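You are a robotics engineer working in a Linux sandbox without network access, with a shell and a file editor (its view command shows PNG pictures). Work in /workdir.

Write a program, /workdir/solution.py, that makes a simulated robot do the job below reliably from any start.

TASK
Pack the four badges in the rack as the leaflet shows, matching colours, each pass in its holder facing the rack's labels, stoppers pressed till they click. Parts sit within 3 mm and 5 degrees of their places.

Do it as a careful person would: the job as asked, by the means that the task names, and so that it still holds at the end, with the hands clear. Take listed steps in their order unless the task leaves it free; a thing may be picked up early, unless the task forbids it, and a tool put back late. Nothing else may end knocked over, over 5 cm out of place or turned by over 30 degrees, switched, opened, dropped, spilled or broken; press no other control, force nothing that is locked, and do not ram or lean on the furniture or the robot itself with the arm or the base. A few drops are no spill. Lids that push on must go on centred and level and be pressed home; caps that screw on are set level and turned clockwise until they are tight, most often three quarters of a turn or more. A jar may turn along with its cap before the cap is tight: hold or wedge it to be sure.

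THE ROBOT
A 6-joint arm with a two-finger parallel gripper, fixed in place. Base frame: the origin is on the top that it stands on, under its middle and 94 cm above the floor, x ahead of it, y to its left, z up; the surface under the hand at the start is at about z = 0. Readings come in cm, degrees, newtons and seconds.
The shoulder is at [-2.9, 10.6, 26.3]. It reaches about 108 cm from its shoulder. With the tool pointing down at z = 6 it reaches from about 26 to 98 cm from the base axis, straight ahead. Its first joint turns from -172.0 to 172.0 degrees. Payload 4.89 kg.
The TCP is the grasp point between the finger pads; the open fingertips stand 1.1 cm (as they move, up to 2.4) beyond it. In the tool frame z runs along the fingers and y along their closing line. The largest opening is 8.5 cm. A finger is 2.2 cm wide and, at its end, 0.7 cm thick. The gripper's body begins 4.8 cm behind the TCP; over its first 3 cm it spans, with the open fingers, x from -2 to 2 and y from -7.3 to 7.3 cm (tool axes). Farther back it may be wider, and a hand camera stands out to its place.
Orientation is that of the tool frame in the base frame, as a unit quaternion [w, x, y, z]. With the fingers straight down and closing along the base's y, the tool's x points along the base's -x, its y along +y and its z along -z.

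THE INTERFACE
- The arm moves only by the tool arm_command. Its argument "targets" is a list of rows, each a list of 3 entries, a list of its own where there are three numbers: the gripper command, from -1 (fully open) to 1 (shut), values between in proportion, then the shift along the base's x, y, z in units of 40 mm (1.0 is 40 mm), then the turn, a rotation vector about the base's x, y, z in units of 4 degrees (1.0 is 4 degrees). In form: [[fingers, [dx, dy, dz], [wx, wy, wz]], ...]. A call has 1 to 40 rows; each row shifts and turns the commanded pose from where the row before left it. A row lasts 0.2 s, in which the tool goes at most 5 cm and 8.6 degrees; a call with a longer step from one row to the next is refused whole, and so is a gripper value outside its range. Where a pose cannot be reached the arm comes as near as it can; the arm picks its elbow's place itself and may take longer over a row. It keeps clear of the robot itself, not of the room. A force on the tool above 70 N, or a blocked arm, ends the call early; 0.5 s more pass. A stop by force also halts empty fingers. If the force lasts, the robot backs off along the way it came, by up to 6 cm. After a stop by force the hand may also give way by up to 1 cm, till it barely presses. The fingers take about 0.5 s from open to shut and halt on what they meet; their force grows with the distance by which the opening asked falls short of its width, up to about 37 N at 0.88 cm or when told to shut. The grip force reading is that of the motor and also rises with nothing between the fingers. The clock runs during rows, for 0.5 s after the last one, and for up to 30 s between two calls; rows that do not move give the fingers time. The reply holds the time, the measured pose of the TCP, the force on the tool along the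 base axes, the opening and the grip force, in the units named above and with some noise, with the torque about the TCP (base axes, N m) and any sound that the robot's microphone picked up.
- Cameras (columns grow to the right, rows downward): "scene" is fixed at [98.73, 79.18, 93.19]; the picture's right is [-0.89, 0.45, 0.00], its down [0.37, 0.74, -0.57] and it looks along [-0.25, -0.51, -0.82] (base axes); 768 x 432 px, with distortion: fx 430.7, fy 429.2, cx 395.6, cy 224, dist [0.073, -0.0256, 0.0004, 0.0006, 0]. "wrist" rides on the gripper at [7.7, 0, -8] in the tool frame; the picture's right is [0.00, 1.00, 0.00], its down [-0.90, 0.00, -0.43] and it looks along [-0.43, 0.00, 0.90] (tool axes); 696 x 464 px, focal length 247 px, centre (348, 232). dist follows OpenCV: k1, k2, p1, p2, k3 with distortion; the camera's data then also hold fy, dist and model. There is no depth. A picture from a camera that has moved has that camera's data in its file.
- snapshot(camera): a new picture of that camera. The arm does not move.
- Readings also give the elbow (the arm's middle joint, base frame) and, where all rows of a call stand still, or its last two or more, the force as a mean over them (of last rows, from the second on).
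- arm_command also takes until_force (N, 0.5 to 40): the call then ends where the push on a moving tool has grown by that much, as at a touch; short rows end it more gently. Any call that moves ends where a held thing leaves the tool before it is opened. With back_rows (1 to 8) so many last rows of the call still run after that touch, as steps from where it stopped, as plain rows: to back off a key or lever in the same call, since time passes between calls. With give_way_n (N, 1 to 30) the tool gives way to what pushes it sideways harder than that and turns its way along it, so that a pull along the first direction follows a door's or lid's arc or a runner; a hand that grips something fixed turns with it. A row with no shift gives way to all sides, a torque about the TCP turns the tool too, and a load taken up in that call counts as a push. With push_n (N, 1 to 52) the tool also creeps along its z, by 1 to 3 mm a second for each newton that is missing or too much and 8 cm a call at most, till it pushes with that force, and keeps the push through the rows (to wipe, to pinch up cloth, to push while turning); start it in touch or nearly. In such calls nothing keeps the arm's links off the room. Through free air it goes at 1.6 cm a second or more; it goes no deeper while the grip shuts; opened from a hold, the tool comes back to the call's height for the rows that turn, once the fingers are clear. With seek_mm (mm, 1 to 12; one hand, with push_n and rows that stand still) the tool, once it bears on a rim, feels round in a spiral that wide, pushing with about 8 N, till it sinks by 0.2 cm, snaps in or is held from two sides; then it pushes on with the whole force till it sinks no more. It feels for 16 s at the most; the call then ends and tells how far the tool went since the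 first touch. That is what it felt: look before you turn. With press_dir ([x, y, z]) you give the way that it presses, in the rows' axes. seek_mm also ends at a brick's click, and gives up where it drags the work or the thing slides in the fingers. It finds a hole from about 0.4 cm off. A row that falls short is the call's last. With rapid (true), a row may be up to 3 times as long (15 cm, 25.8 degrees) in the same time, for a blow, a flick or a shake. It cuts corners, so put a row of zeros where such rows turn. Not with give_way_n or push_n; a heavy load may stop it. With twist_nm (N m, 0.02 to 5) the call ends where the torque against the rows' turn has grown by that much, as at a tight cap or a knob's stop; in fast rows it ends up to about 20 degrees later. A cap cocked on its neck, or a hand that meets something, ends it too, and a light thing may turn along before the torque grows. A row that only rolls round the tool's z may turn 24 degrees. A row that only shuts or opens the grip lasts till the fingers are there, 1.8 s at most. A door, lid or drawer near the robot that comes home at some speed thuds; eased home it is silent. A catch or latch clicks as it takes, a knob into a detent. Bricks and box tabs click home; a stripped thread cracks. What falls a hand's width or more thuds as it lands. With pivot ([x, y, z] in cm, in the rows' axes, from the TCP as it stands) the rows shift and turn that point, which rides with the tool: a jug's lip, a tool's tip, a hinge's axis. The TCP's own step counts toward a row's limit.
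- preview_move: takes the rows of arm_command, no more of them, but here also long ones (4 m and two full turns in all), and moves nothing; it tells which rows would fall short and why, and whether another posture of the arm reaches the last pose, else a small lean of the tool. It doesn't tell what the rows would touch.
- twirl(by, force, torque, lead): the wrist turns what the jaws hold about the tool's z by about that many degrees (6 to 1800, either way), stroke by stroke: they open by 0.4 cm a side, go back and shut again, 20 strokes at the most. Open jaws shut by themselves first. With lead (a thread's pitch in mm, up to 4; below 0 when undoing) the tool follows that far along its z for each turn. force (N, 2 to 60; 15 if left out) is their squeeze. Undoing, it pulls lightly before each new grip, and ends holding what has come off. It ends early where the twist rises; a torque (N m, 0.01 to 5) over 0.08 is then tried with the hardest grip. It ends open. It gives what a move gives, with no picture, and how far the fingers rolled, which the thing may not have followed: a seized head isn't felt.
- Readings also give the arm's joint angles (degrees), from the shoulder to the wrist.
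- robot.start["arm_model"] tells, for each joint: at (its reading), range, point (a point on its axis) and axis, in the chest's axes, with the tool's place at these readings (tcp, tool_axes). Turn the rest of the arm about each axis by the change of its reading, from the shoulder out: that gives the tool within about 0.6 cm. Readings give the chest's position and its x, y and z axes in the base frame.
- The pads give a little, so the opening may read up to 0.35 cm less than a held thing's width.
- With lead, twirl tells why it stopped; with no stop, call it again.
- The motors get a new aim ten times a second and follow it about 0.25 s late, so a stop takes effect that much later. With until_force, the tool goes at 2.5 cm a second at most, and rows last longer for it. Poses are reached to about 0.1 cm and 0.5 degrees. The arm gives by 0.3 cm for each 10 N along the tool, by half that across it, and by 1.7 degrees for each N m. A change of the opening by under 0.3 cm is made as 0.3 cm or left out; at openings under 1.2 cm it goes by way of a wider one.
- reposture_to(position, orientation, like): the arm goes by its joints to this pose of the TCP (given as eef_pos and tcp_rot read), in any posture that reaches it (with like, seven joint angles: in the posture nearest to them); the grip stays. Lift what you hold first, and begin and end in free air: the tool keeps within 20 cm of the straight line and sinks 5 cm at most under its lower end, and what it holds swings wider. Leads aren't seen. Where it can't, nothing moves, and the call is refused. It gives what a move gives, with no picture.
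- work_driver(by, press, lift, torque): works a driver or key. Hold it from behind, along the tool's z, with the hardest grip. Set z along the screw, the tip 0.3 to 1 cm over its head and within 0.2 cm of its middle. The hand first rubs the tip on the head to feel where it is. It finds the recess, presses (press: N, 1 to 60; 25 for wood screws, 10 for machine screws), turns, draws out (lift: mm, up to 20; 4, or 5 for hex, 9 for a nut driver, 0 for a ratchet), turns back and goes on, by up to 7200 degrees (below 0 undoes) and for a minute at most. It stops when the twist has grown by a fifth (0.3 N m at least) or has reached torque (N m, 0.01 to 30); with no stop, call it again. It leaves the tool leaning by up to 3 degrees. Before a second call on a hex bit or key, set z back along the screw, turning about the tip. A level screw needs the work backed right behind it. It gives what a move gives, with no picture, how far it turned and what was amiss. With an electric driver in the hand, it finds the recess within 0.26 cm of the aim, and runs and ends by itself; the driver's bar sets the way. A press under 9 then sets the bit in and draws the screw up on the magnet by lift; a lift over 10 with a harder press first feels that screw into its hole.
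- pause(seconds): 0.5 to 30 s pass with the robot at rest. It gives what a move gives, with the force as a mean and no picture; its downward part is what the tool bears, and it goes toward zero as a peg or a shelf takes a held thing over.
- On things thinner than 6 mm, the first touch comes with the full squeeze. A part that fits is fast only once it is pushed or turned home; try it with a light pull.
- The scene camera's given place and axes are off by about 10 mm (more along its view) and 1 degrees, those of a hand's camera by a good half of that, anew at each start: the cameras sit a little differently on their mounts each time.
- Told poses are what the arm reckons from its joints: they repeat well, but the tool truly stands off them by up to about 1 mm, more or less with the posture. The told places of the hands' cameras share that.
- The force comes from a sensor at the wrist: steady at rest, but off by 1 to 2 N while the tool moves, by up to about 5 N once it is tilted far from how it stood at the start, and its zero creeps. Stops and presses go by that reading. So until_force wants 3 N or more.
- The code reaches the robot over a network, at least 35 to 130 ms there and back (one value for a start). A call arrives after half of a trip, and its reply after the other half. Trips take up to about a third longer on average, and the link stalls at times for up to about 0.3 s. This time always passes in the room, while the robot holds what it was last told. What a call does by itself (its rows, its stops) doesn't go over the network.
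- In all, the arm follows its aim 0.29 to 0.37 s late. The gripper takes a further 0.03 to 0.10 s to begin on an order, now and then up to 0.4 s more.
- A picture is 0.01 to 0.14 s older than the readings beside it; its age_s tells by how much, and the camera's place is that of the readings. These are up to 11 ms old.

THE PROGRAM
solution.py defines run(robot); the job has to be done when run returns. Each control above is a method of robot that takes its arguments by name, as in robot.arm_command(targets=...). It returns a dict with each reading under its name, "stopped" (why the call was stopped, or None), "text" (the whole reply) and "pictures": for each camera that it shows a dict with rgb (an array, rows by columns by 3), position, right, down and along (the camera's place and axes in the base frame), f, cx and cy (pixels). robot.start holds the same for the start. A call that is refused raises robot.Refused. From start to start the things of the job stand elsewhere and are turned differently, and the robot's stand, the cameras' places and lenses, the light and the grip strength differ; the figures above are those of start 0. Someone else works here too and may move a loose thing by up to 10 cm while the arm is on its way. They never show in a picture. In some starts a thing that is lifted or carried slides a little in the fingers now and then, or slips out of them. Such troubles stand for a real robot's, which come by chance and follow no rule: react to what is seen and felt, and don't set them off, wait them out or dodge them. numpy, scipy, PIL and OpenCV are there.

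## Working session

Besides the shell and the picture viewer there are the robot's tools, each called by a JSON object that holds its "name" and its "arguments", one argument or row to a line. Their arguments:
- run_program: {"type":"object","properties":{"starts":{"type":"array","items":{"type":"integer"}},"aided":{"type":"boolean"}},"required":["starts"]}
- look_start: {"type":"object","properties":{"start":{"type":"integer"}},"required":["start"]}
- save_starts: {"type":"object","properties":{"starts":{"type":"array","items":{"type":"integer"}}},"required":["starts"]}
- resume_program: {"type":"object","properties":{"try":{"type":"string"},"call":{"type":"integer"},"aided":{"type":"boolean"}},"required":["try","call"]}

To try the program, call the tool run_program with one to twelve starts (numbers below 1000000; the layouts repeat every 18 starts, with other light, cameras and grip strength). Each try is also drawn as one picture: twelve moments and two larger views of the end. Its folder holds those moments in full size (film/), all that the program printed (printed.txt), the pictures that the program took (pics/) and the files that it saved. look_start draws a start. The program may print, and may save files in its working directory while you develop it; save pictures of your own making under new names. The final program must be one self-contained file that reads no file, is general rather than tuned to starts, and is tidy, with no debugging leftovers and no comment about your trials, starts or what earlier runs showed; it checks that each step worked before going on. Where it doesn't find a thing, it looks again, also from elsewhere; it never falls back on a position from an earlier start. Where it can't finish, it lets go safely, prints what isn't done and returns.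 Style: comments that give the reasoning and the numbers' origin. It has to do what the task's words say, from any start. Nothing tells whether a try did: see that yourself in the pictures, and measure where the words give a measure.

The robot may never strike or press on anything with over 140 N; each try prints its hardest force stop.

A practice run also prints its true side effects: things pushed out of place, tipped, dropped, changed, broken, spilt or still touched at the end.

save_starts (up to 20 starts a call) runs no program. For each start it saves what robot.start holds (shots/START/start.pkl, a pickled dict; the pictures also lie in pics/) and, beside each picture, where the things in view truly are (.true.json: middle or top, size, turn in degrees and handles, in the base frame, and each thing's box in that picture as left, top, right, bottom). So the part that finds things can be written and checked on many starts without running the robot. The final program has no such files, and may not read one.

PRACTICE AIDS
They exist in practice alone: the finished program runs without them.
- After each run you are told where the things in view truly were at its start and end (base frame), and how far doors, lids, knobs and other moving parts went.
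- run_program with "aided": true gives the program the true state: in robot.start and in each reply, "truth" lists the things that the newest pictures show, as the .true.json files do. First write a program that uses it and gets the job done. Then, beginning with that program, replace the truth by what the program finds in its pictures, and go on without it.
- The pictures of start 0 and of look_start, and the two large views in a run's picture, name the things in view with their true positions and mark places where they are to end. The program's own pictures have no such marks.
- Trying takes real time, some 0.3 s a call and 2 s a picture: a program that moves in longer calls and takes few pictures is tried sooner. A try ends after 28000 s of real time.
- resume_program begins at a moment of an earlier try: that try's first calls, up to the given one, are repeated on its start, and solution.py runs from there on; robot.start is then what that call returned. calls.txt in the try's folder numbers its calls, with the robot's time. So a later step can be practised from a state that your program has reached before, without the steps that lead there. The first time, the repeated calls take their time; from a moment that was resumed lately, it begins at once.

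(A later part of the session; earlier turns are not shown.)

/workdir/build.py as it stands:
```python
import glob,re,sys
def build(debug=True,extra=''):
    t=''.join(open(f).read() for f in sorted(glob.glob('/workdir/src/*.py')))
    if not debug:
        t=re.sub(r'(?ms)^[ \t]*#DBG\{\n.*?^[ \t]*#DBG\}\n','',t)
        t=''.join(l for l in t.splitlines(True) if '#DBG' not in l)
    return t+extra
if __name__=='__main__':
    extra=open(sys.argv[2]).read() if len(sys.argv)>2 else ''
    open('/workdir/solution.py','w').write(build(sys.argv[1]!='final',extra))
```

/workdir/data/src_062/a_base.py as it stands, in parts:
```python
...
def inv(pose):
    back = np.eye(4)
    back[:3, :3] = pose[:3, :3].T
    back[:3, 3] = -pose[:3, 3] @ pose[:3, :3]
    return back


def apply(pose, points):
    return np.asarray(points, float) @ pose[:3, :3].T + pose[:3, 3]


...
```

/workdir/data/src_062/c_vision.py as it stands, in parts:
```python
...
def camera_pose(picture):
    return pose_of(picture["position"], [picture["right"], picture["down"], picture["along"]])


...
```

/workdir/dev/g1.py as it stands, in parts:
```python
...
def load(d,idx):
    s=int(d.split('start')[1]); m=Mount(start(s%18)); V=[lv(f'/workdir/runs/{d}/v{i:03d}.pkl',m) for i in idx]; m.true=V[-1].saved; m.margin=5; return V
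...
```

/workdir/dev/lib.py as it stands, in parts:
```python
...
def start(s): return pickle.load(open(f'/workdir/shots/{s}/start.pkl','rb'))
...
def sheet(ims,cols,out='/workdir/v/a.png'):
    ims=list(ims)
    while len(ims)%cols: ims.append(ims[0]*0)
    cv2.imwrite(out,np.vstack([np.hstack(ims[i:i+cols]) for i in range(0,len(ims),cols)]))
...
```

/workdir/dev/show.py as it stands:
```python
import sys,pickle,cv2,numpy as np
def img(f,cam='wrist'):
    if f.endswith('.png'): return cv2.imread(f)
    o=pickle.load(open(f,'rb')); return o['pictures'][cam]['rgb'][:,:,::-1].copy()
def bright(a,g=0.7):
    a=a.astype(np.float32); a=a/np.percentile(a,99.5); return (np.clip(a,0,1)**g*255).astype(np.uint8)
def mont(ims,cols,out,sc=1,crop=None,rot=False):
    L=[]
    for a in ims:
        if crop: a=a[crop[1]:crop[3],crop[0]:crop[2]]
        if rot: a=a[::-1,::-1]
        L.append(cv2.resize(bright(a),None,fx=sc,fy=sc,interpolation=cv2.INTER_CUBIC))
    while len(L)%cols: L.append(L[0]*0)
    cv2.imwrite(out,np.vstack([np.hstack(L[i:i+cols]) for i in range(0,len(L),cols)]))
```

```bash
cd /workdir/dev; cat ../src/c_vision.py | sed -n 1,444p
```

```text
# --------------------------------------------------------------------------------- seeing

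def finger_tip(opening):
    """How far the fingertips stand beyond the TCP: they swing on 5.7 cm links."""
    return np.sqrt(5.715 ** 2 - (opening / 2 - 0.49) ** 2) - 3.3 + 0.1 * opening / 8.5


def hand_blocks(opening):
    """The gripper in the tool frame: pad, finger, links and palm of each side, and a box opposite the camera."""
    tip, y = finger_tip(opening), opening / 2
    side = [((-1.1, y, tip - 3.75), (1.1, y + 0.7, tip)),
            ((-1.35, y + 0.4, tip - 6.0), (1.35, y + 1.5, tip - 1.3)),
            ((-1.35, y + 0.4, tip - 6.0), (1.35, y + 3.0, tip - 4.0)),
            ((-2.0, y - 0.3, tip - 8.0), (2.0, y + 3.3, tip - 4.9)),
            ((-2.0, 0.0, -9.0), (2.0, 5.8 + 0.3 * y, -4.8))]
    mirrored = [((a[0], -b[1], a[2]), (b[0], -a[1], b[2])) for a, b in side]
    return np.array(side + mirrored + [((-5.4, -1.8, -11.9), (-2.0, 1.8, -8.2))])


def corners_of(low, high):
    return np.array(list(itertools.product(*zip(low, high))))


class Mount:
    """Where the wrist camera sits on the tool: as the robot tells it, and as measured."""

    def __init__(self, start):
        picture, model = start["pictures"]["wrist"], start["arm_model"]
        tool = pose_of(np.add(model["tcp"], start["chest position"]), model["tool_axes"])
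        self.told = inv(tool) @ camera_pose(picture)
        # One reading's turn is rough; the camera's axes on the tool are known to be these.
        self.told[:3, :3] = (turn(y=-25.45) @ turn(z=90))[:3, :3]
        self.true = self.told.copy()
        self.margin = 30                # px kept clear round the gripper until it is calibrated


def camera_pose(picture):
    return pose_of(picture["position"], [picture["right"], picture["down"], picture["along"]])


class View:
    """A wrist picture, with the tool's pose and the opening at which it was taken."""

    def __init__(self, picture, opening, mount):
        self.rgb, self.opening, self.mount = picture["rgb"], opening, mount
        self.tool = camera_pose(picture) @ inv(mount.told)
        self.f = picture["f"]
        self.centre = np.array([picture["cx"], picture["cy"]]) - 0.5    # pixel middles are whole
        # The square root evens out the grain between light and dark.
        self.image = cv2.GaussianBlur(np.sqrt(self.rgb.astype(np.float32) + 4), (0, 0), 0.6)
        rows = cv2.blur(self.image, (1, 5))
        self.grain = float(np.median(np.linalg.norm(np.diff(rows[::3], axis=1), axis=2)))
        self._free = None

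    @property
    def camera(self):
        return self.tool @ self.mount.true

    def pixels(self, in_camera):
        return in_camera[..., :2] / np.maximum(in_camera[..., 2:], 0.5) * self.f + self.centre

    def project(self, points):
        return self.pixels(apply(inv(self.camera), points))

    @property
    def free(self):
        """1 where the picture shows the room and not the gripper."""
        if self._free is None or self._free[0] != self.mount.margin:
            mask = np.zeros(self.rgb.shape[:2], np.uint8)
            for low, high in hand_blocks(self.opening):
                uv = self.pixels(apply(inv(self.mount.true), corners_of(low, high)))
                cv2.fillConvexPoly(mask, cv2.convexHull(np.round(uv).astype(np.int32)), 1)
            mask = cv2.distanceTransform(1 - mask, cv2.DIST_L2, 3) > self.mount.margin
            mask[:4] = mask[-4:] = mask[:, :4] = mask[:, -4:] = False
            self._free = self.mount.margin, mask.astype(np.uint8)
        return self._free[1]

    def in_sight(self, points, hiders):
        """Which points are hidden from the camera by none of the (pose, blocks)."""
        seen = np.ones(len(points), bool)
        for pose, blocks in hiders:
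            if len(blocks) and seen.any():
                back = inv(pose)
                seen[seen] = ~blocked(apply(back, points[seen]), apply(back, self.camera[:3, 3]), blocks)
        return seen

    def shows(self, points, hiders=()):
        """Which points lie in the picture, hidden neither by the gripper nor by the hiders."""
        in_camera = apply(inv(self.camera), points)
        u, v = np.round(self.pixels(in_camera)).astype(int).T
        rows, columns = self.free.shape
        seen = (in_camera[:, 2] > 2) & (self.free[v.clip(0, rows - 1), u.clip(0, columns - 1)] > 0)
        seen[seen] = self.in_sight(points[seen], hiders)
        return seen

    def colours(self, points):
        return sample(self.image, self.project(points)[None])[0] ** 2

    def white(self):
        """The table's colour: that of the picture's lighter part."""
        colours = self.image[::4, ::4][self.free[::4, ::4] > 0] ** 2
        return np.median(colours[colours.sum(1) >= np.percentile(colours.sum(1), 50)], 0)

    def edges(self):
        """Each pixel's edge as its strength, 0 to 1, times the cosine and sine of twice its direction."""
        edges = doubled_slopes(self.image, 0.05 + self.grain)
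        return cv2.GaussianBlur(np.dstack([edges.real, edges.imag]), (0, 0), 1.0) * self.free[..., None]

    def wood(self):
        """0 to 1.  Wood's log(red / green) lies about 0.2 above that of the table and the floor."""
        warm = cv2.GaussianBlur(2 * np.log(self.image[..., 0] / self.image[..., 1]), (0, 0), 1)
        return np.clip((warm - np.median(warm[self.free > 0]) - 0.06) / 0.07, 0, 1)

    def by_wood(self):
        return cv2.dilate(self.wood, np.ones((5, 5)))


def sample(image, uv, how=cv2.INTER_LINEAR):
    uv = uv.astype(np.float32)
    return cv2.remap(image, uv[..., 0], uv[..., 1], how, borderMode=cv2.BORDER_REPLICATE)


def doubled_slopes(image, faint):
    """exp(2i * direction) of the image's slope, fading out where that is under faint."""
    slope = cv2.Sobel(image, -1, 1, 0, scale=1 / 8) + 1j * cv2.Sobel(image, -1, 0, 1, scale=1 / 8)
    doubled = (slope ** 2).sum(2)
    return doubled / (np.abs(doubled) + faint ** 2)


def blocked(points, eye, blocks):
    """Whether the sight lines from the points to the eye pass through any of the blocks."""
    rays = eye - points
    rays[np.abs(rays) < 1e-9] = 1e-9
    blocks = np.asarray(blocks, float)
    a = (blocks[:, 0] + 0.03 - points[:, None]) / rays[:, None]
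    b = (blocks[:, 1] - 0.03 - points[:, None]) / rays[:, None]
    enter, leave = np.minimum(a, b).max(2), np.maximum(a, b).min(2)
    return ((leave > enter) & (leave > 0) & (enter < 1)).any(1)


def nearest_edges(view, uv, tangent, reach):
    """For each pixel the normal, the way along it to the likeliest edge, and a weight, 0 to 1."""
    normal = np.c_[-tangent[:, 1], tangent[:, 0]]
    steps = np.arange(-reach - 1, reach + 1.01, 0.5)
    across = uv[:, None] + normal[:, None] * steps[:, None]
    profile = sum(sample(view.image, across + k * tangent[:, None], cv2.INTER_CUBIC) for k in range(-2, 3)) / 5
    slope, steps = np.linalg.norm(profile[:, 2:] - profile[:, :-2], axis=2), steps[1:-1]
    middle = slope[:, 1:-1]
    merit = middle * np.exp(-0.5 * (steps[1:-1] / (0.6 * reach)) ** 2)
    merit *= (middle >= slope[:, 2:]) & (middle > slope[:, :-2])
    row, best = np.arange(len(uv)), merit.argmax(1) + 1
    a, b, c = (slope[row, best + k] for k in (-1, 0, 1))
    offset = steps[best] + 0.25 * (a - c) / np.minimum(a - 2 * b + c, -1e-6)
    weight = np.clip((b - 2 * view.grain) / (0.15 + 2 * view.grain), 0, 1) * (merit.max(1) > 0)
    return normal, np.where(weight > 0, offset, 0), weight


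Match = collections.namedtuple("Match", "view points tangents normal edge weight")


def match_edges(view, shape, pose, reach, hiders=()):
    """The shape's visible points, each with the picture's edge next to it (or None)."""
    points = apply(pose, shape.points)
    uv = view.project(points)
    along = view.project(points + 0.1 * shape.tangents @ pose[:3, :3].T) - uv
    length = np.linalg.norm(along, axis=1)
    seen = view.shows(points, [(pose, shape.blocks), *hiders]) & (length > 0.1)
    if not seen.any():
        return None
    normal, offset, weight = nearest_edges(view, uv[seen], along[seen] / length[seen, None], reach)
    return Match(view, shape.points[seen], shape.tangents[seen], normal, uv[seen] + normal * offset[:, None], weight)


def misfit(match, pose):
    """Pixel distances from the edges, and how they change with the thing's and the camera's pose."""
    view, points, _, normal, edge, _ = match
    to_camera = inv(view.camera) @ pose
    c = apply(to_camera, points)
    pull = np.c_[normal, -(normal * c[:, :2]).sum(1) / c[:, 2]] * (view.f / c[:, 2:])
    own, degree = pull @ to_camera[:3, :3], np.pi / 180
    slopes = np.c_[own, np.cross(points, own) * degree, -pull, np.cross(pull, c) * degree]
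    return ((view.pixels(c) - edge) * normal).sum(1), slopes


def settle(matches, pose, doubt, spread, moved):
    """Robust Gauss-Newton steps on the pose and, with twelve doubts, on the camera's mount too.

    doubt holds how unsure the first guess is (cm and degrees, in the thing's axes; 0 is fixed),
    spread the pixel distance at which an edge counts half, moved the corrections so far.
    """
    free = np.flatnonzero(doubt)
    stiffness = 1 / np.asarray(doubt, float)[free] ** 2
    for _ in range(3):
        errors, slopes = (np.concatenate(part) for part in zip(*(misfit(m, pose) for m in matches)))
        weight = np.concatenate([m.weight for m in matches]) / (1 + (errors / spread) ** 2)
        slopes, change = slopes[:, free], np.zeros(12)
        change[free] = -np.linalg.solve(slopes.T @ (slopes * weight[:, None]) + np.diag(stiffness),
                                        slopes.T @ (weight * errors) + stiffness * moved[free])
        moved += change
        pose = pose @ shift(*change[:3]) @ turn(*change[3:6])
        if len(doubt) > 6:
            mount = matches[0].view.mount
            mount.true = mount.true @ shift(*change[6:9]) @ turn(*change[9:])
    return pose


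ON_TABLE = (1.0, 1.0, 0, 0, 0, 5.0)     # doubts of a thing that can only slide and turn
CALIBRATION = ON_TABLE + (0.3,) * 6     # the same, and those of the camera's mount
NEAR, FAR = (3.5, 4), (13, 24)          # cm and degrees to search: for a thing left alone, and one that was moved
FOUND, SURE = 0.4, 0.55                 # the least support of a fit: where a thing is expected, and anywhere


class Fit:
    """A shape's pose refined on the edges in some views.

    support is the share of its visible points that lie on an edge: the lesser of the shares
    along and across it, since a thing that has slid along itself still matches its long edges.
    """

    def __init__(self, views, shape, pose, doubt=ON_TABLE, reaches=(3, 2, 2), hiders=()):
        self.pose, self.support, self.matches, self.hits = pose, 0.0, [], []
        moved = np.zeros(12)
        for reach in reaches:
            matches = [m for m in (match_edges(v, shape, self.pose, reach, hiders) for v in views) if m]
            if not matches:
                return
            self.pose = settle(matches, self.pose, doubt, 0.2 * reach, moved)
        self.matches, self.hits = matches, [m.weight * (np.abs(misfit(m, self.pose)[0]) < 1) for m in matches]
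        along = np.concatenate([np.abs(m.tangents[:, 0]) > 0.7 for m in matches])
        self.support = min(np.concatenate(self.hits)[part].sum() / max(part.sum(), 6) for part in (along, ~along))

    def evidence(self, wooden=True):
        """How many more points lie on an edge, and by wood, than the third or so that do so by chance.

        The few edges across count fourfold: they alone tell a rack from one that is a wall or a pocket off.
        """
        total = 0.0
        for match, hits in zip(self.matches, self.hits):
            wood = sample(match.view.by_wood, match.edge[None])[0] if wooden else 1
            total += (hits * wood - 0.35) @ np.where(np.abs(match.tangents[:, 0]) > 0.7, 1, 4)
        return total


def edge_field(views, origin, cell, size, z, wooden, hiders):
    """The edges in the level plane z as a map: strength times exp(2i * direction)."""
    y, x = np.mgrid[:size[0], :size[1]]
    grid = np.dstack([origin[0] + cell * x, origin[1] + cell * y, np.full(size, z)])
    field, total = np.zeros(size, np.complex64), np.full(size, 1e-9, np.float32)
    for view in views:
        uv = view.project(grid)
        coarse = grid[::4, ::4]
        seen = view.shows(coarse.reshape(-1, 3), hiders).reshape(coarse.shape[:2])
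        if not seen.any():
            continue
        seen = np.repeat(np.repeat(seen, 4, 0), 4, 1)[:size[0], :size[1]] & (sample(view.free, uv) > 0)
        distance = np.linalg.norm(grid - view.camera[:3, 3], axis=2)
        blur = 0.4 * cell * view.f / distance[seen].min(initial=100)
        image = sample(cv2.GaussianBlur(view.image, (0, 0), blur), uv)
        edges = doubled_slopes(image, 0.4 if wooden else 0.12)
        if wooden:
            edges *= sample(view.by_wood, uv)
        weight = seen * (50 / distance) ** 3
        field += edges * weight
        total += weight
    return field / total


def search(views, shape, centre, radius, yaws, count, cell=0.4, wooden=False, hiders=(), showing=()):
    """The likeliest poses of a shape on the table, by correlating its level edges with the views'.

    showing tells for each view which of the shape's points it would show, where that is known.
    """
    points, tangents = shape.points, shape.tangents
    extent = np.linalg.norm(points[:, :2], axis=1).max()
    size = (cv2.getOptimalDFTSize(int(2 * (radius + extent) / cell) + 2),) * 2
    origin = np.asarray(centre[:2]) - cell * (size[0] // 2)
    heights = np.where(np.abs(tangents[:, 2]) < 1e-6, points[:, 2].round(2), np.nan)
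    groups = [([view], seen) for view, seen in zip(views, showing)] or [(views, True)]
    layers = [(seen & (heights == z), fft.fft2(edge_field(group, origin, cell, size, z, wooden, hiders)))
              for group, seen in groups for z in np.unique(heights[heights >= 0])]
    best, best_yaw = np.full(size, -1.0), np.zeros(size)
    for yaw in yaws:
        column, row = np.round(apply(turn(z=yaw), points)[:, :2] / cell).astype(int).T
        normal = -((tangents[:, 0] + 1j * tangents[:, 1]) * np.exp(1j * np.radians(yaw))) ** 2
        product = 0
        for here, spectrum in layers:
            stencil = np.zeros(size, np.complex64)
            np.add.at(stencil, (row[here], column[here]), normal[here])
            product = product + spectrum * fft.fft2(stencil).conj()
        score = fft.ifft2(product).real / max(sum(here.sum() for here, _ in layers), 1)
        best_yaw[score > best] = yaw
        best = np.maximum(best, score)
    y, x = np.mgrid[:size[0], :size[1]] * cell + origin[::-1, None, None]
    best[np.hypot(x - centre[0], y - centre[1]) > radius] = -1
    found = []
    for _ in range(count):
        at = np.unravel_index(best.argmax(), size)
        found.append((best[at], flat(x[at], y[at], best_yaw[at])))
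        best[np.hypot(x - x[at], y - y[at]) < (3 * cell if showing else 2.0)] = -1
    return found


def locate(views, shape, pose, radius, spin, hiders, wooden=True):
    """The best fit of a shape within a radius and a turn of a pose; hiders(pose) tells what hides it.

    Edges side by side trap a fit that starts 0.3 cm off, so it starts from several likely places,
    and again from all round the best of them.
    """
    def best(guesses, *fits):
        return max([*fits, *(Fit(views, shape, guess, hiders=hiders(guess)) for guess in guesses)],
                   key=lambda fit: fit.evidence(wooden) * (0.5 + fit.support))

    cell = 0.15 if radius < 5 else 0.3
    yaws = yaw_of(pose) + np.arange(-spin, spin + 0.1, 6 * cell)
    showing = [view.in_sight(apply(pose, shape.points), [(pose, shape.blocks), *hiders(pose)]) for view in views]
    likely = search(views, shape, pose[:2, 3], radius, yaws, 6, cell, wooden, showing=showing)
    fit = best([pose] + [guess for _, guess in likely])
    for hop in (0.5, 0.25):
        fit = best((fit.pose @ shift(x, y) for x, y in itertools.product((0, -hop, hop), repeat=2)), fit)
    return fit


def relocate(views, shape, pose, hiders):
    """The best fit of a wooden shape that is only roughly known, or that someone may have moved."""
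    return locate(views, shape, locate(views, shape, pose, *FAR, hiders).pose, *NEAR, hiders)


def confirm(views, shape, pose, hiders):
    """The pose of a wooden shape, slightly corrected, if the views bear it out; None if they leave a doubt."""
    fit = Fit(views, shape, pose, (0.08, 0.08, 0, 0, 0, 0.5), hiders=hiders(pose))
    rival = max(locate(views, shape, pose, *reach, hiders).evidence() for reach in (NEAR, FAR))
    log('check', xyy(inv(pose) @ fit.pose), round(fit.evidence()), round(fit.evidence() / max(rival, 30), 2))  #DBG
    # Once the thing has moved by a wall's thickness or more, its old place keeps little over half the evidence.
    return fit.pose if fit.evidence() > 0.65 * max(rival, 30) else None


def wood_map(views, origin, cell, size):
    """The wood that the views show, from above, at about the height of the rack's walls."""
    y, x = np.mgrid[:size[0], :size[1]]
    grid = np.dstack([origin[0] + cell * x, origin[1] + cell * y, np.full(size, 2.5)])
    wood, total = np.zeros(size, np.float32), np.full(size, 1e-9, np.float32)
    for view in views:
        in_camera = apply(inv(view.camera), grid)
        uv = view.pixels(in_camera)
        steepness = view.camera[2, 3] / np.linalg.norm(in_camera, axis=2)
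        weight = (in_camera[..., 2] > 2) * sample(view.free, uv, cv2.INTER_NEAREST) * steepness ** 8
        wood += weight * sample(view.wood, uv)
        total += weight
    return wood / total


def rough_rack(views):
    """(score, pose) of the rack, as the only bar of wood 42 cm long with bare table round it.

    A whole rack scores over 0.9 from above and over 0.55 from afar; other wood, seen from afar, up to 0.75.
    """
    origin, cell = (-40, -110), 0.6
    wood = wood_map(views, origin, cell, (366, 260))
    y, x = np.mgrid[-43:44, -43:44] * cell
    best, pose = 0.0, None
    for yaw in range(0, 180, 3):
        along, across = np.abs(apply(turn(z=-yaw), np.dstack([x, y, 0 * x]))[..., :2]).transpose(2, 0, 1)
        bar = (along < 21) & (across < 2.2)
        ring = (along < 24) & (across < 7) & ((along > 22) | (across > 4.5))
        score = cv2.filter2D(wood, -1, (bar / bar.sum() - ring / ring.sum()).astype(np.float32))
        row, column = np.unravel_index(score.argmax(), score.shape)
        if score[row, column] > best:
            best, pose = score[row, column], flat(origin[0] + cell * column, origin[1] + cell * row, yaw)
    return best, pose


def fit_leaflet(views, pose):
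    board = pose @ LEAFLET_LEAN, [block(0, -0.3, 20, 0.2, 1, 29)]   # from behind it hides its own lines
    return Fit(views, LEAFLET, pose, (2, 2, 0, 0, 0, 3), (6, 4, 3, 2), [board])


def fit_mount(views, rack, hiders=()):
    """The joint fit of the rack's pose and the camera's mount.

    Edges side by side trap it as well, most of all along the camera's view, so it starts again from all round.
    """
    def attempt(seat, pose):
        mount.true = seat
        return Fit(views, RACK, pose, CALIBRATION, (4, 3, 2, 2), hiders), mount.true

    mount = views[0].mount
    fit, seat = attempt(mount.true, rack)
    for hop in (0.8, 0.4):
        hops = [shift(*way * hop * side) for way in (*np.eye(3), 2 * UP) for side in (-1, 1)]
        # The first fit stands unless another is clearly better.
        fit, seat = max([(fit, seat), *(attempt(step @ seat, fit.pose) for step in hops)],
                        key=lambda other: other[0].support + 0.02 * (other[0] is fit))
    mount.true = seat
    return fit


def calibrate(views, rack, leeway):
    """Measures the camera's mount on the rack, seen with the hand turned in different ways.

    Each view first finds the rack by itself, within leeway of the given pose; then one rack pose
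    and one mount have to explain the edges of all of them.  Returns that joint fit.
    """
    matches = []
    for view in views:
        if view.shows(apply(rack, RACK.points)).mean() > 0.4:
            (_, pose), = search([view], RACK, rack[:2, 3], leeway, yaw_of(rack) + np.arange(-5, 6), 1, wooden=True)
            fit = Fit([view], RACK, pose, (1, 1, 1, 0, 0, 3), (4, 3, 2))
            if fit.support > 0.4:
                matches += fit.matches
    if len(matches) < 2:
        raise Trouble("the rack shows in too few pictures to calibrate the camera")
    moved = np.zeros(12)
    for spread in (20, 4, 1):
        rack = settle(matches, rack, CALIBRATION, spread, moved)
    views[0].mount.margin = 5
    return fit_mount([match.view for match in matches], rack)


def squarely(views, pose, points, normal, hiders):
    """The views of a flat patch on a thing, as (view, weight, points, which show); a close look weighs about 1."""
    points, normal = apply(pose, points), pose[:3, :3] @ normal
    for view in views:
        sight = view.camera[:3, 3] - points.reshape(-1, 3).mean(0)
        distance = np.linalg.norm(sight)
        seen = view.shows(points.reshape(-1, 3), hiders).reshape(points.shape[:-1])
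        if seen.mean() > 0.6 and sight @ normal > 0.28 * distance:
            yield view, sight @ normal / distance * (35 / distance) ** 3, points, seen


def tint(views, pose, points, normal, hiders):
    """The colour of a flat patch against the table's, as (weight, log ratios) for each view of it."""
    return [(weight, np.log(np.median(view.colours(points[seen]), 0) / view.white))
            for view, weight, points, seen in squarely(views, pose, points, normal, hiders)]


def pattern(views, pose, lines, hiders):
    """How much the log colour varies along some lines on a face, as (weight, spread) for each full view of it."""
    return [(weight, np.log([view.colours(line) for line in points]).std(1).mean())
            for view, weight, points, seen in squarely(views, pose, lines, (0, 1, 0), hiders) if seen.all()]
```

```bash
cd /workdir; cat runs/062_start236/pics/513_wrist.json; echo; python - <<'E'
import json,glob,numpy as np
np.set_printoptions(precision=1,suppress=True)
for f in sorted(glob.glob('runs/062_start236/pics/*_wrist.json')):
    n=int(f.split('/')[-1][:3])
    if n>=370:
        j=json.load(open(f)); r,d,a=(np.array(j[k]) for k in('right','down','along'))
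        R=np.c_[r,d,a]; Rc=np.c_[[0,1,0],[-0.903,0,-0.43],[-0.43,0,0.903]]
        T=R@Rc.T; p=np.array(j['position'])-T@np.array([7.7,0,-8])
        print(n,p,T[:,2].round(2))
E
```

```text
{"position": [70.66, 29.51, 22.94], "right": [-0.703, -0.7112, -0.0033], "down": [-0.6431, 0.6337, 0.43], "along": [-0.3038, 0.3044, -0.9028], "f": 247.3, "cx": 348.0, "cy": 232.0, "age_s": 0.088}
378 [65.1 34.8 14.9] [-0. -0. -1.]
386 [83.3 39.8 28.5] [ 0.  0. -1.]
389 [64.8 54.6 28.6] [-0. -0. -1.]
392 [55.1 44.8 28.6] [ 0.  0. -1.]
394 [61.1 30.3 28.5] [-0. -0. -1.]
396 [76.7 28.2 28.5] [ 0. -0. -1.]
398 [76.4 28.3 28.5] [-0. -0. -1.]
400 [78.1 47.4 15.4] [-0. -0. -1.]
402 [72.1 49.2 15.5] [ 0. -0. -1.]
405 [58.  35.6 15.4] [-0. -0. -1.]
407 [70.8 19.7 15.5] [-0. -0. -1.]
409 [83.3 31.6 28.5] [-0. -0. -1.]
411 [79.9 43.3 28.6] [ 0. -0. -1.]
413 [60.2 34.8 28.6] [ 0.  0. -1.]
415 [63.6 22.9 28.5] [-0.  0. -1.]
417 [77.5 21.9 28.5] [-0.  0. -1.]
419 [85.3 33.4 28.5] [-0. -0. -1.]
423 [65.2 35.  14.9] [ 0.  0. -1.]
431 [72.8 46.2 28.5] [-0.  0. -1.]
433 [59.2 47.1 28.6] [-0.  0. -1.]
436 [51.7 35.8 28.6] [ 0. -0. -1.]
438 [57.7 23.7 28.5] [ 0. -0. -1.]
440 [71.2 22.8 28.5] [ 0. -0. -1.]
442 [78.8 34.  28.5] [-0.  0. -1.]
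444 [78.  47.4 15.5] [ 0.  0. -1.]
448 [59.3 40.  15.5] [-0. -0. -1.]
450 [64.8 21.5 15.5] [-0. -0. -1.]
452 [70.7 19.7 15.5] [-0.  0. -1.]
454 [83.3 31.6 28.5] [-0. -0. -1.]
456 [79.9 43.3 28.6] [ 0. -0. -1.]
458 [60.3 34.9 28.6] [ 0.  0. -1.]
460 [63.6 22.9 28.5] [-0.  0. -1.]
462 [77.5 21.9 28.5] [-0. -0. -1.]
464 [85.3 33.4 28.5] [-0. -0. -1.]
467 [65.2 35.  14.9] [-0.  0. -1.]
476 [72.7 46.3 28.5] [-0.  0. -1.]
478 [59.3 47.1 28.5] [-0.  0. -1.]
481 [51.7 35.8 28.5] [ 0.  0. -1.]
483 [57.7 23.8 28.6] [ 0. -0. -1.]
485 [71.2 22.8 28.5] [-0. -0. -1.]
487 [78.7 34.1 28.5] [-0. -0. -1.]
489 [78.  47.4 15.5] [-0.  0. -1.]
491 [72.1 49.1 15.5] [ 0.  0. -1.]
493 [58.  35.6 15.5] [-0.  0. -1.]
495 [70.8 19.7 15.5] [-0. -0. -1.]
499 [77.4 44.  28.5] [-0. -0. -1.]
501 [65.4 47.  28.5] [-0. -0. -1.]
504 [57.5 35.6 28.6] [ 0.  0. -1.]
506 [63.6 22.9 28.5] [-0.  0. -1.]
508 [77.5 21.9 28.5] [ 0.  0. -1.]
510 [85.3 33.4 28.5] [-0. -0. -1.]
513 [65.2 34.9 14.9] [ 0.  0. -1.]
521 [72.7 46.2 28.5] [-0. -0. -1.]
523 [59.2 47.1 28.5] [ 0.  0. -1.]
526 [51.6 35.8 28.5] [-0.  0. -1.]
529 [57.6 23.7 28.6] [-0.  0. -1.]
531 [71.2 22.8 28.5] [ 0. -0. -1.]
533 [78.7 34.  28.5] [ 0. -0. -1.]
535 [78.  47.4 15.5] [ 0.  0. -1.]
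538 [59.4 39.9 15.6] [-0. -0. -1.]
540 [64.8 21.5 15.5] [ 0.  0. -1.]
542 [70.7 19.7 15.5] [ 0. -0. -1.]
545 [77.3 43.9 28.5] [-0.  0. -1.]
547 [65.4 46.9 28.6] [-0.  0. -1.]
551 [57.5 35.5 28.6] [ 0. -0. -1.]
553 [63.7 22.9 28.5] [-0. -0. -1.]
555 [77.5 21.9 28.5] [-0. -0. -1.]
557 [85.3 33.4 28.5] [-0. -0. -1.]
560 [65.2 35.  15. ] [-0.  0. -1.]
568 [72.7 46.2 28.6] [-0.  0. -1.]
570 [59.2 47.1 28.6] [-0. -0. -1.]
573 [51.6 35.8 28.5] [-0.  0. -1.]
575 [57.6 23.6 28.6] [-0. -0. -1.]
577 [71.2 22.8 28.5] [ 0. -0. -1.]
579 [78.7 34.1 28.5] [-0.  0. -1.]
582 [78.  47.4 15.5] [-0.  0. -1.]
584 [72.1 49.2 15.5] [ 0. -0. -1.]
586 [64.9 21.5 15.6] [-0. -0. -1.]
588 [70.7 19.7 15.5] [ 0. -0. -1.]
```

```bash
cd /workdir/dev; cat > t1.py <<'E'
from lib import *
ims=[]
for s in range(18):
    p=start(s)['pictures']['scene']; C=camera_pose(p)
    y,x=np.mgrid[130:-130:-0.8,-80:150:0.8]; g=np.dstack([x,y,0*x]).reshape(-1,3)
    c=apply(inv(C),g); n=c[:,:2]/np.maximum(c[:,2:],1); r2=(n**2).sum(1,keepdims=True); d=p.get('dist',[0]*5)
    uv=n*(1+d[0]*r2+d[1]*r2**2)*[p['f'],p.get('fy',p['f'])]+[p['cx'],p['cy']]; uv[(r2[:,0]>1.6)]=-9
    uv=uv.reshape(*x.shape,2).astype(np.float32)
    im=cv2.remap(bright(p['rgb'][:,:,::-1].copy()),uv[...,0],uv[...,1],1)
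    o=(100,162); cv2.circle(im,o,3,(0,0,255),-1); cv2.circle(im,o,int(98/.8),(0,255,0),1); cv2.putText(im,str(s),(5,20),0,.6,(0,255,255),2)
    ims.append(im)
sheet(ims,6)
E
python t1.py
```

```text
(no output)
```

View /workdir/v/a.png

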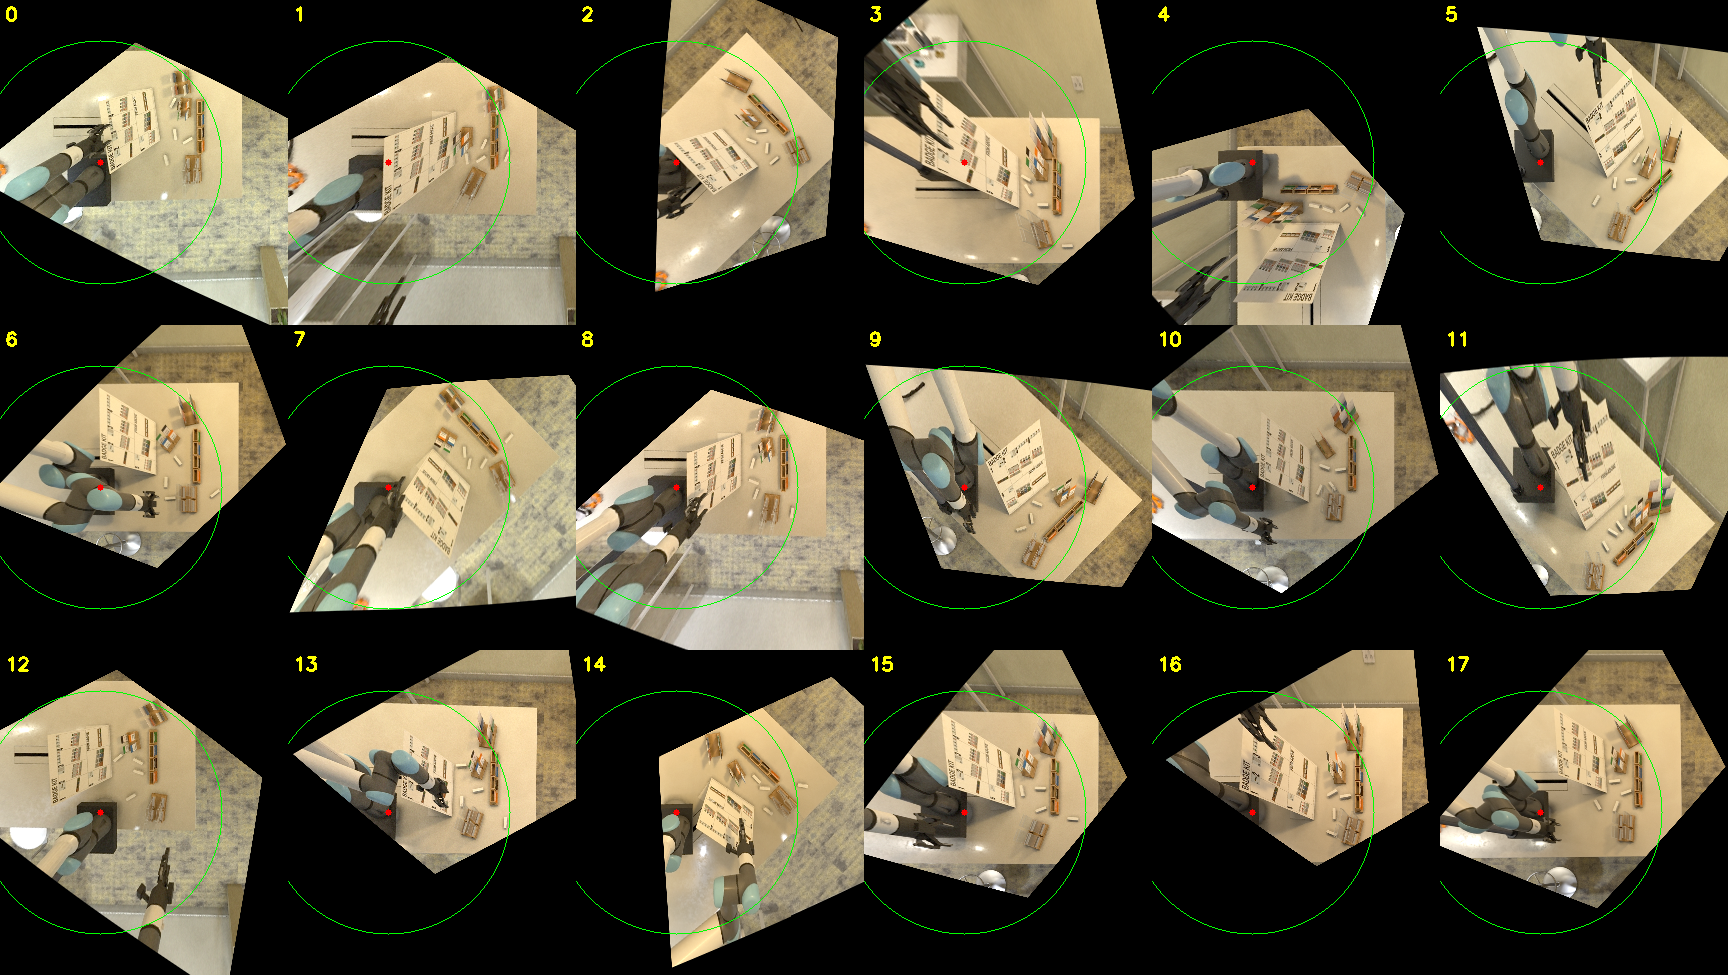

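```bash
cd /workdir; cat build.py; cat dev/x10.py; sed -n 1,143p src/a_base.py; ls runs | tail -50 | tr '\n' ' '
```

```text
import glob,re,sys
def build(debug=True,extra=''):
    t=''.join(open(f).read() for f in sorted(glob.glob('/workdir/src/*.py')))
    if not debug:
        t=re.sub(r'(?ms)^[ \t]*#DBG\{\n.*?^[ \t]*#DBG\}\n','',t)
        t=''.join(l for l in t.splitlines(True) if '#DBG' not in l)
    return t+extra
if __name__=='__main__':
    extra=open(sys.argv[2]).read() if len(sys.argv)>2 else ''
    open('/workdir/solution.py','w').write(build(sys.argv[1]!='final',extra))
_Packer = Packer
def rel(P, k):
    out = {}
    for t in P.arm.reply.get('truth') or []:
        kind = [n for n in ('stand', 'rack', 'stopper', 'sleeve', 'bundle', 'pass', '') if n in t['name']][0]
        c = apply(inv(R0[0]), t['centre']) - (POCKET_X[k], 0, 0)
        if abs(c[:2]).max() < 1.5 and c[2] < 20: out[kind[:2]] = c[:2].round(2).tolist() + ([t['tilt']] if t['tilt'] else [])
    return out
R0 = [None]; KK = [None]
def Packer(robot):
    told = Mount(pickle.load(open('/workdir/shots/%d/start.pkl' % 0, 'rb')))
    Mount.__init__ = lambda self, s: self.__dict__.update(told.__dict__)
    P = _Packer(robot); o = pickle.load(open('/workdir/runs/' + STATE, 'rb')); s = o['state']; k = P.kit
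    P.arm.mount.true, P.arm.mount.margin = o['mount'], 5
    k.rack, k.leaflet, k.stoppers, k.packed, k.labels, k.explored = s['rack'], s['leaflet'], s['stoppers'], s['packed'], s['labels'], True
    for K in STEPS[:3]:
        k.stands[K] = Stand(K, s['stands'][K.name][0]); k.stands[K].parts = s['stands'][K.name][1]
    R0[0] = k.rack
    P.arm.fingers = 1.0
    follow = P.arm.follow
    def f(poses, rest=1, **o):
        r = follow(poses, rest, **o)
        if KK[0] is not None:
            tp = apply(inv(R0[0]), P.arm.pose[:3, 3]) - (POCKET_X[KK[0]], 0, 0)
            if abs(tp[:2]).max() < 2 and tp[2] < 21: print(KK[0], tp.round(2).tolist(), (np.array(P.arm.reply['wrist_force']) @ R0[0][:3, :3]).round(1).tolist(), P.arm.opening, P.arm.reply.get('heard', ''), *[f'{a}{b}' for a, b in sorted(rel(P, KK[0]).items())])
        return r
    P.arm.follow = f
    ins = P.insert
    def i(kind, k, turned):
        KK[0] = k
        return ins(kind, k, turned)
    P.insert = i
    return P
"""Packs four badges: sleeves, lanyard bundles, passes and stoppers, in the leaflet's order.

Lengths are in cm and angles in degrees; a pose is a 4 x 4 matrix in the base frame, and the
table top is z = 0.  Each thing's own frame has x along its width, y towards its front and its
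origin in the middle of its foot.
"""
import collections
import contextlib
import functools
import itertools

import cv2
import numpy as np
from scipy import fft
from scipy.spatial.transform import Rotation

UP = np.array([0.0, 0.0, 1.0])


class Trouble(Exception):
    """A step did not work; the text says what was seen or felt."""


class Lost(Trouble):
    """A part has left the fingers, or is not where they went for it."""


class Stuck(Exception):
    """The job can't be finished; the text says why."""


# ---------------------------------------------------------------------------------- poses

def shift(x=0.0, y=0.0, z=0.0):
    pose = np.eye(4)
    pose[:3, 3] = x, y, z
    return pose


def turn(x=0.0, y=0.0, z=0.0):
    """The pose that turns by this rotation vector."""
    pose = np.eye(4)
    pose[:3, :3] = cv2.Rodrigues(np.radians([x, y, z]).astype(float))[0]
    return pose


def flat(x, y, yaw):
    """A thing that stands on the table."""
    return shift(x, y) @ turn(z=yaw)


def inv(pose):
    back = np.eye(4)
    back[:3, :3] = pose[:3, :3].T
    back[:3, 3] = -pose[:3, 3] @ pose[:3, :3]
    return back


def apply(pose, points):
    return np.asarray(points, float) @ pose[:3, :3].T + pose[:3, 3]


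def yaw_of(pose):
    return np.degrees(np.arctan2(pose[1, 0], pose[0, 0]))


def step_between(a, b):
    """The shift and the rotation vector, in base axes, that take pose a to pose b."""
    return b[:3, 3] - a[:3, 3], Rotation.from_matrix(b[:3, :3] @ a[:3, :3].T).as_rotvec(degrees=True)


def gap(a, b):
    """How far two poses are apart: (cm, degrees)."""
    return tuple(np.linalg.norm(part) for part in step_between(a, b))


def between(a, b, t):
    move, spin = step_between(a, b)
    pose = turn(*spin * t) @ a
    pose[:3, 3] = a[:3, 3] + move * t
    return pose


def raised(pose, z):
    return shift(z=z) @ pose


def unit(vectors):
    return vectors / (np.linalg.norm(vectors, axis=-1, keepdims=True) + 1e-12)


def above(tool, distance):
    """The tool drawn back, as steeply up as the plane of its pads allows."""
    return shift(*distance * unit(UP - tool[2, 1] * tool[:3, 1])) @ tool


def pose_of(position, columns):
    pose = shift(*position)
    u, _, v = np.linalg.svd(np.array(columns, float).T)
    pose[:3, :3] = u @ v
    return pose


# Fingers straight down, closing along y; the camera is then on the -x side and looks towards +x.
DOWN = np.diag([-1.0, 1.0, -1.0, 1.0])
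#DBG{
import pickle, time
_LOG = []; _N = [0]; _TRUTH = [None]; _TAG = ['']
def log(*a):
    if isinstance(a[0], str) and a[0] == 'cmd':
        o = a[3]; _CLK[0] = o['clock']
        a = ('  cmd', a[1], a[2] or '', o['clock'], o['eef_pos'], 'F', o['wrist_force'], o['ft_torque'], 'w', o['width'], o['grasp_force'], (o['stopped'] or '').replace('the force on the tool changed by as much as was asked; the commanded pose now lies on the row\'s line, as far along as the tool got', 'touch'), o.get('heard', ''))
    with open('log.txt', 'a') as f:
        print(*[np.round(x, 2).tolist() if isinstance(x, (np.ndarray, np.floating)) else x for x in a], file=f)
_CLK = [0]
def keep(view, shot):
    view.number = _N[0]; _N[0] += 1; _TRUTH[0] = shot.get('truth'); view.truth = _TRUTH[0]
    pic = dict(shot['pictures']['wrist']); pic['rgb'] = cv2.imencode('.png', pic['rgb'])[1]
    pickle.dump(dict(picture=pic, width=view.opening, truth=view.truth, mount=view.mount.true, tag=_TAG[0], state=state()), open('v%03d.pkl' % view.number, 'wb'))
    log('look', view.number, _TAG[0], view.tool[:3, 3])
    return view
_HELD = []; _P = [None]; _LAST = [None]
def in_hand(arm):
    if _HELD and arm.reply.get('truth'):
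        _TRUTH[0] = arm.reply['truth']; pose = arm.pose @ inv(_HELD[1]); T = tparts(_HELD[0]); c = apply(pose, (0, 0, _HELD[2] / 2))
        if T:
            t = min(T, key=lambda t: np.linalg.norm(t[1][:3, 3] - c))[0]; off = apply(inv(pose), t['centre']) - (0, 0, _HELD[2] / 2)
            if _LAST[0] is not None and (np.abs(off - _LAST[0])[[0, 2]].max() > 0.25): log('! hand', _CLK[0], arm.pose[2, 3].round(), off, 'tilt', t['tilt'], t['foot_top_z'], 'w', arm.opening, arm.reply['stopped'] or '', arm.reply.get('heard', ''))
            _LAST[0] = off
    else: _LAST[0] = None
def state():
    if _P[0] is None: return None
    k = _P[0].kit
    return dict(rack=k.rack, leaflet=k.leaflet, stands={K.name: (s.pose, dict(s.parts)) for K, s in k.stands.items()}, stoppers=list(k.stoppers), strays=[(s.kind.name, s.colour, s.pose) for s in k.strays], packed=list(k.packed), labels=k.labels, grasp=_P[0].grasp)
def xyy(T): return np.array([T[0, 3], T[1, 3], yaw_of(T)])
def tparts(kind):
    return [(t, shift(*t['centre'])) for t in _TRUTH[0] or [] if [k for k in ('stand', 'stopper', 'sleeve', 'bundle', 'pass', '') if k in t['name']][0] == kind]
def tcheck(label, kind, pose, height):
    c = apply(pose, (0, 0, height / 2)); T = tparts(kind)
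    if T:
        t = min(T, key=lambda t: np.linalg.norm(t[1][:3, 3] - c))[0]
        log('TRUE', label, t['name'], 'off', apply(inv(pose), t['centre']) - (0, 0, height / 2), 'yaw', round(float((t['yaw'] + 180 - yaw_of(pose) + 180) % 360 - 180), 1), 'tilt', t['tilt'], t['foot_top_z'])
#DBG}
056_start168 056_start170 056_start172 056_start173 056_start174 056_start176 056_start178 056_start179 056_start181 056_start183 056_start189 057_start175 057_start177 057_start180 057_start182 057_start184 057_start185 057_start187 057_start194 057_start196 057_start199 057_start201 057_start207 058_start208 058_start209 058_start210 058_start211 058_start212 058_start213 058_start214 058_start215 058_start216 058_start217 058_start218 058_start219 059_start214 060_start214 061_start207 062_start220 062_start221 062_start222 062_start223 062_start224 062_start225 062_start226 062_start227 062_start228 062_start229 062_start230 062_start236 
```

```bash
cd /workdir; grep -h -o "! lost.*pass.*" runs/0[3-6]*/log.txt 2>/dev/null | cut -c1-220 | head -50; for d in runs/05* runs/06*; do [ -f $d/log.txt ] && echo -n "$(basename $d) "; done
```

```text
! lost [69.93, 36.55, 24.81] [('staff pass', [61.9, 37.7, 5.2], 9)]
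! lost [59.75, 40.25, 14.98] [('staff pass', [61.9, 37.6, 5.2], 9)]
! lost [57.59, 45.16, 23.73] [('staff pass', [57.2, 40.7, 3.6], 105)]
! lost [80.96, 38.97, 26.6] [('staff pass', [57.0, 39.9, 2.8], 100), ('press pass', [61.4, 35.9, 0.0], 90)]
! lost [63.56, 47.05, 24.28] [('visitor pass', [65.2, 47.2, 0.7], 90), ('staff pass', [57.1, 40.0, 2.5], 99), ('press pass', [61.4, 35.9, 0.0], 90)]
! lost [76.78, 27.43, 23.42] [('press pass', [74.6, 31.1, 5.2], 15)]
! lost [75.76, 28.6, 14.93] [('staff pass', [73.8, 40.5, 3.4], 102), ('press pass', [74.6, 31.0, 5.2], 15)]
! lost [82.25, 19.08, 24.23] [('staff pass', [73.1, 40.1, 2.4], 99)]
! lost [65.15, 30.11, 22.82] [('staff pass', [72.4, 29.6, 0.7], 84)]
! lost [74.94, 18.33, 24.73] [('staff pass', [72.4, 29.6, 0.7], 84)]
! lost [72.5, 29.04, 24.08] [('visitor pass', [72.0, 21.8, 0.0], 90), ('staff pass', [71.9, 30.9, 0.0], 90)]
! lost [77.01, -32.34, 15.03] [('staff pass', [78.2, -30.7, 5.2], 9)]
! lost [34.07, 52.59, 23.85] [('press pass', [33.6, 46.4, 0.8], 96)]
! lost [29.79, 53.69, 23.54] [('contractor p', [27.7, 54.8, 6.2], 13), ('press pass', [33.6, 46.4, 0.8], 96)]
! lost [38.76, 40.97, 26.14] [('staff pass', [31.6, 67.3, 0.0], 90), ('contractor p', [27.7, 54.8, 6.2], 13), ('press pass', [33.6, 46.4, 0.8], 96)]
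! lost [38.16, -26.09, 24.03] [('orange lanya', [55.1, -22.9, 4.9], 23), ('visitor pass', [56.4, -29.9, 0.0], 90)]
! lost [37.2, -33.3, 22.98] [('orange lanya', [55.1, -22.9, 4.9], 23), ('visitor pass', [56.4, -29.9, 0.0], 90)]
! lost [32.51, -28.94, 25.46] [('orange lanya', [55.1, -22.9, 4.9], 23), ('visitor pass', [56.4, -29.9, 0.0], 90), ('staff pass', [32.9, -33.0, 5.1], 18)]
! lost [44.49, 35.05, 18.26] [('staff pass', [43.8, 35.9, 5.3], 62)]
! lost [50.45, -12.51, 7.3] [('contractor p', [75.6, -3.2, 5.8], 5), ('green lanyar', [81.2, 6.4, 0.6], 90), ('press pass', [78.7, 6.0, 1.3], 87)]
! lost [75.1, 6.09, 16.58] [('contractor p', [75.6, -3.2, 5.8], 5), ('green lanyar', [81.2, 6.4, 0.6], 90), ('press pass', [78.7, 6.0, 1.3], 87)]
! lost [70.46, -16.48, 7.58] [('contractor p', [75.6, -3.2, 5.8], 5), ('green lanyar', [81.2, 6.4, 0.6], 90), ('press pass', [78.7, 6.0, 1.3], 87)]
! lost [76.15, -36.53, 10.16] [('contractor p', [75.6, -3.1, 5.8], 5), ('green lanyar', [81.2, 6.4, 0.6], 90), ('press pass', [78.7, 6.0, 1.3], 87)]
! lost [74.83, -38.32, 11.98] [('contractor p', [75.5, -3.3, 5.8], 6), ('green lanyar', [81.2, 6.4, 0.6], 90), ('press pass', [78.7, 6.0, 1.3], 87)]
050_start103 051_start103 052_start120 052_start121 052_start122 052_start123 052_start124 052_start125 052_start126 052_start127 052_start128 052_start129 052_start130 052_start131 053_start132 053_start133 053_start134 053_start135 053_start136 053_start137 053_start138 053_start148 054_start128 055_start142 055_start143 055_start144 055_start146 055_start149 055_start151 055_start153 055_start157 055_start158 055_start163 055_start165 055_start166 056_start167 056_start168 056_start170 056_start172 056_start173 056_start174 056_start176 056_start178 056_start179 056_start181 056_start183 056_start189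 057_start175 057_start177 057_start180 057_start182 057_start184 057_start185 057_start187 057_start194 057_start196 057_start199 057_start201 057_start207 061_start207 
```

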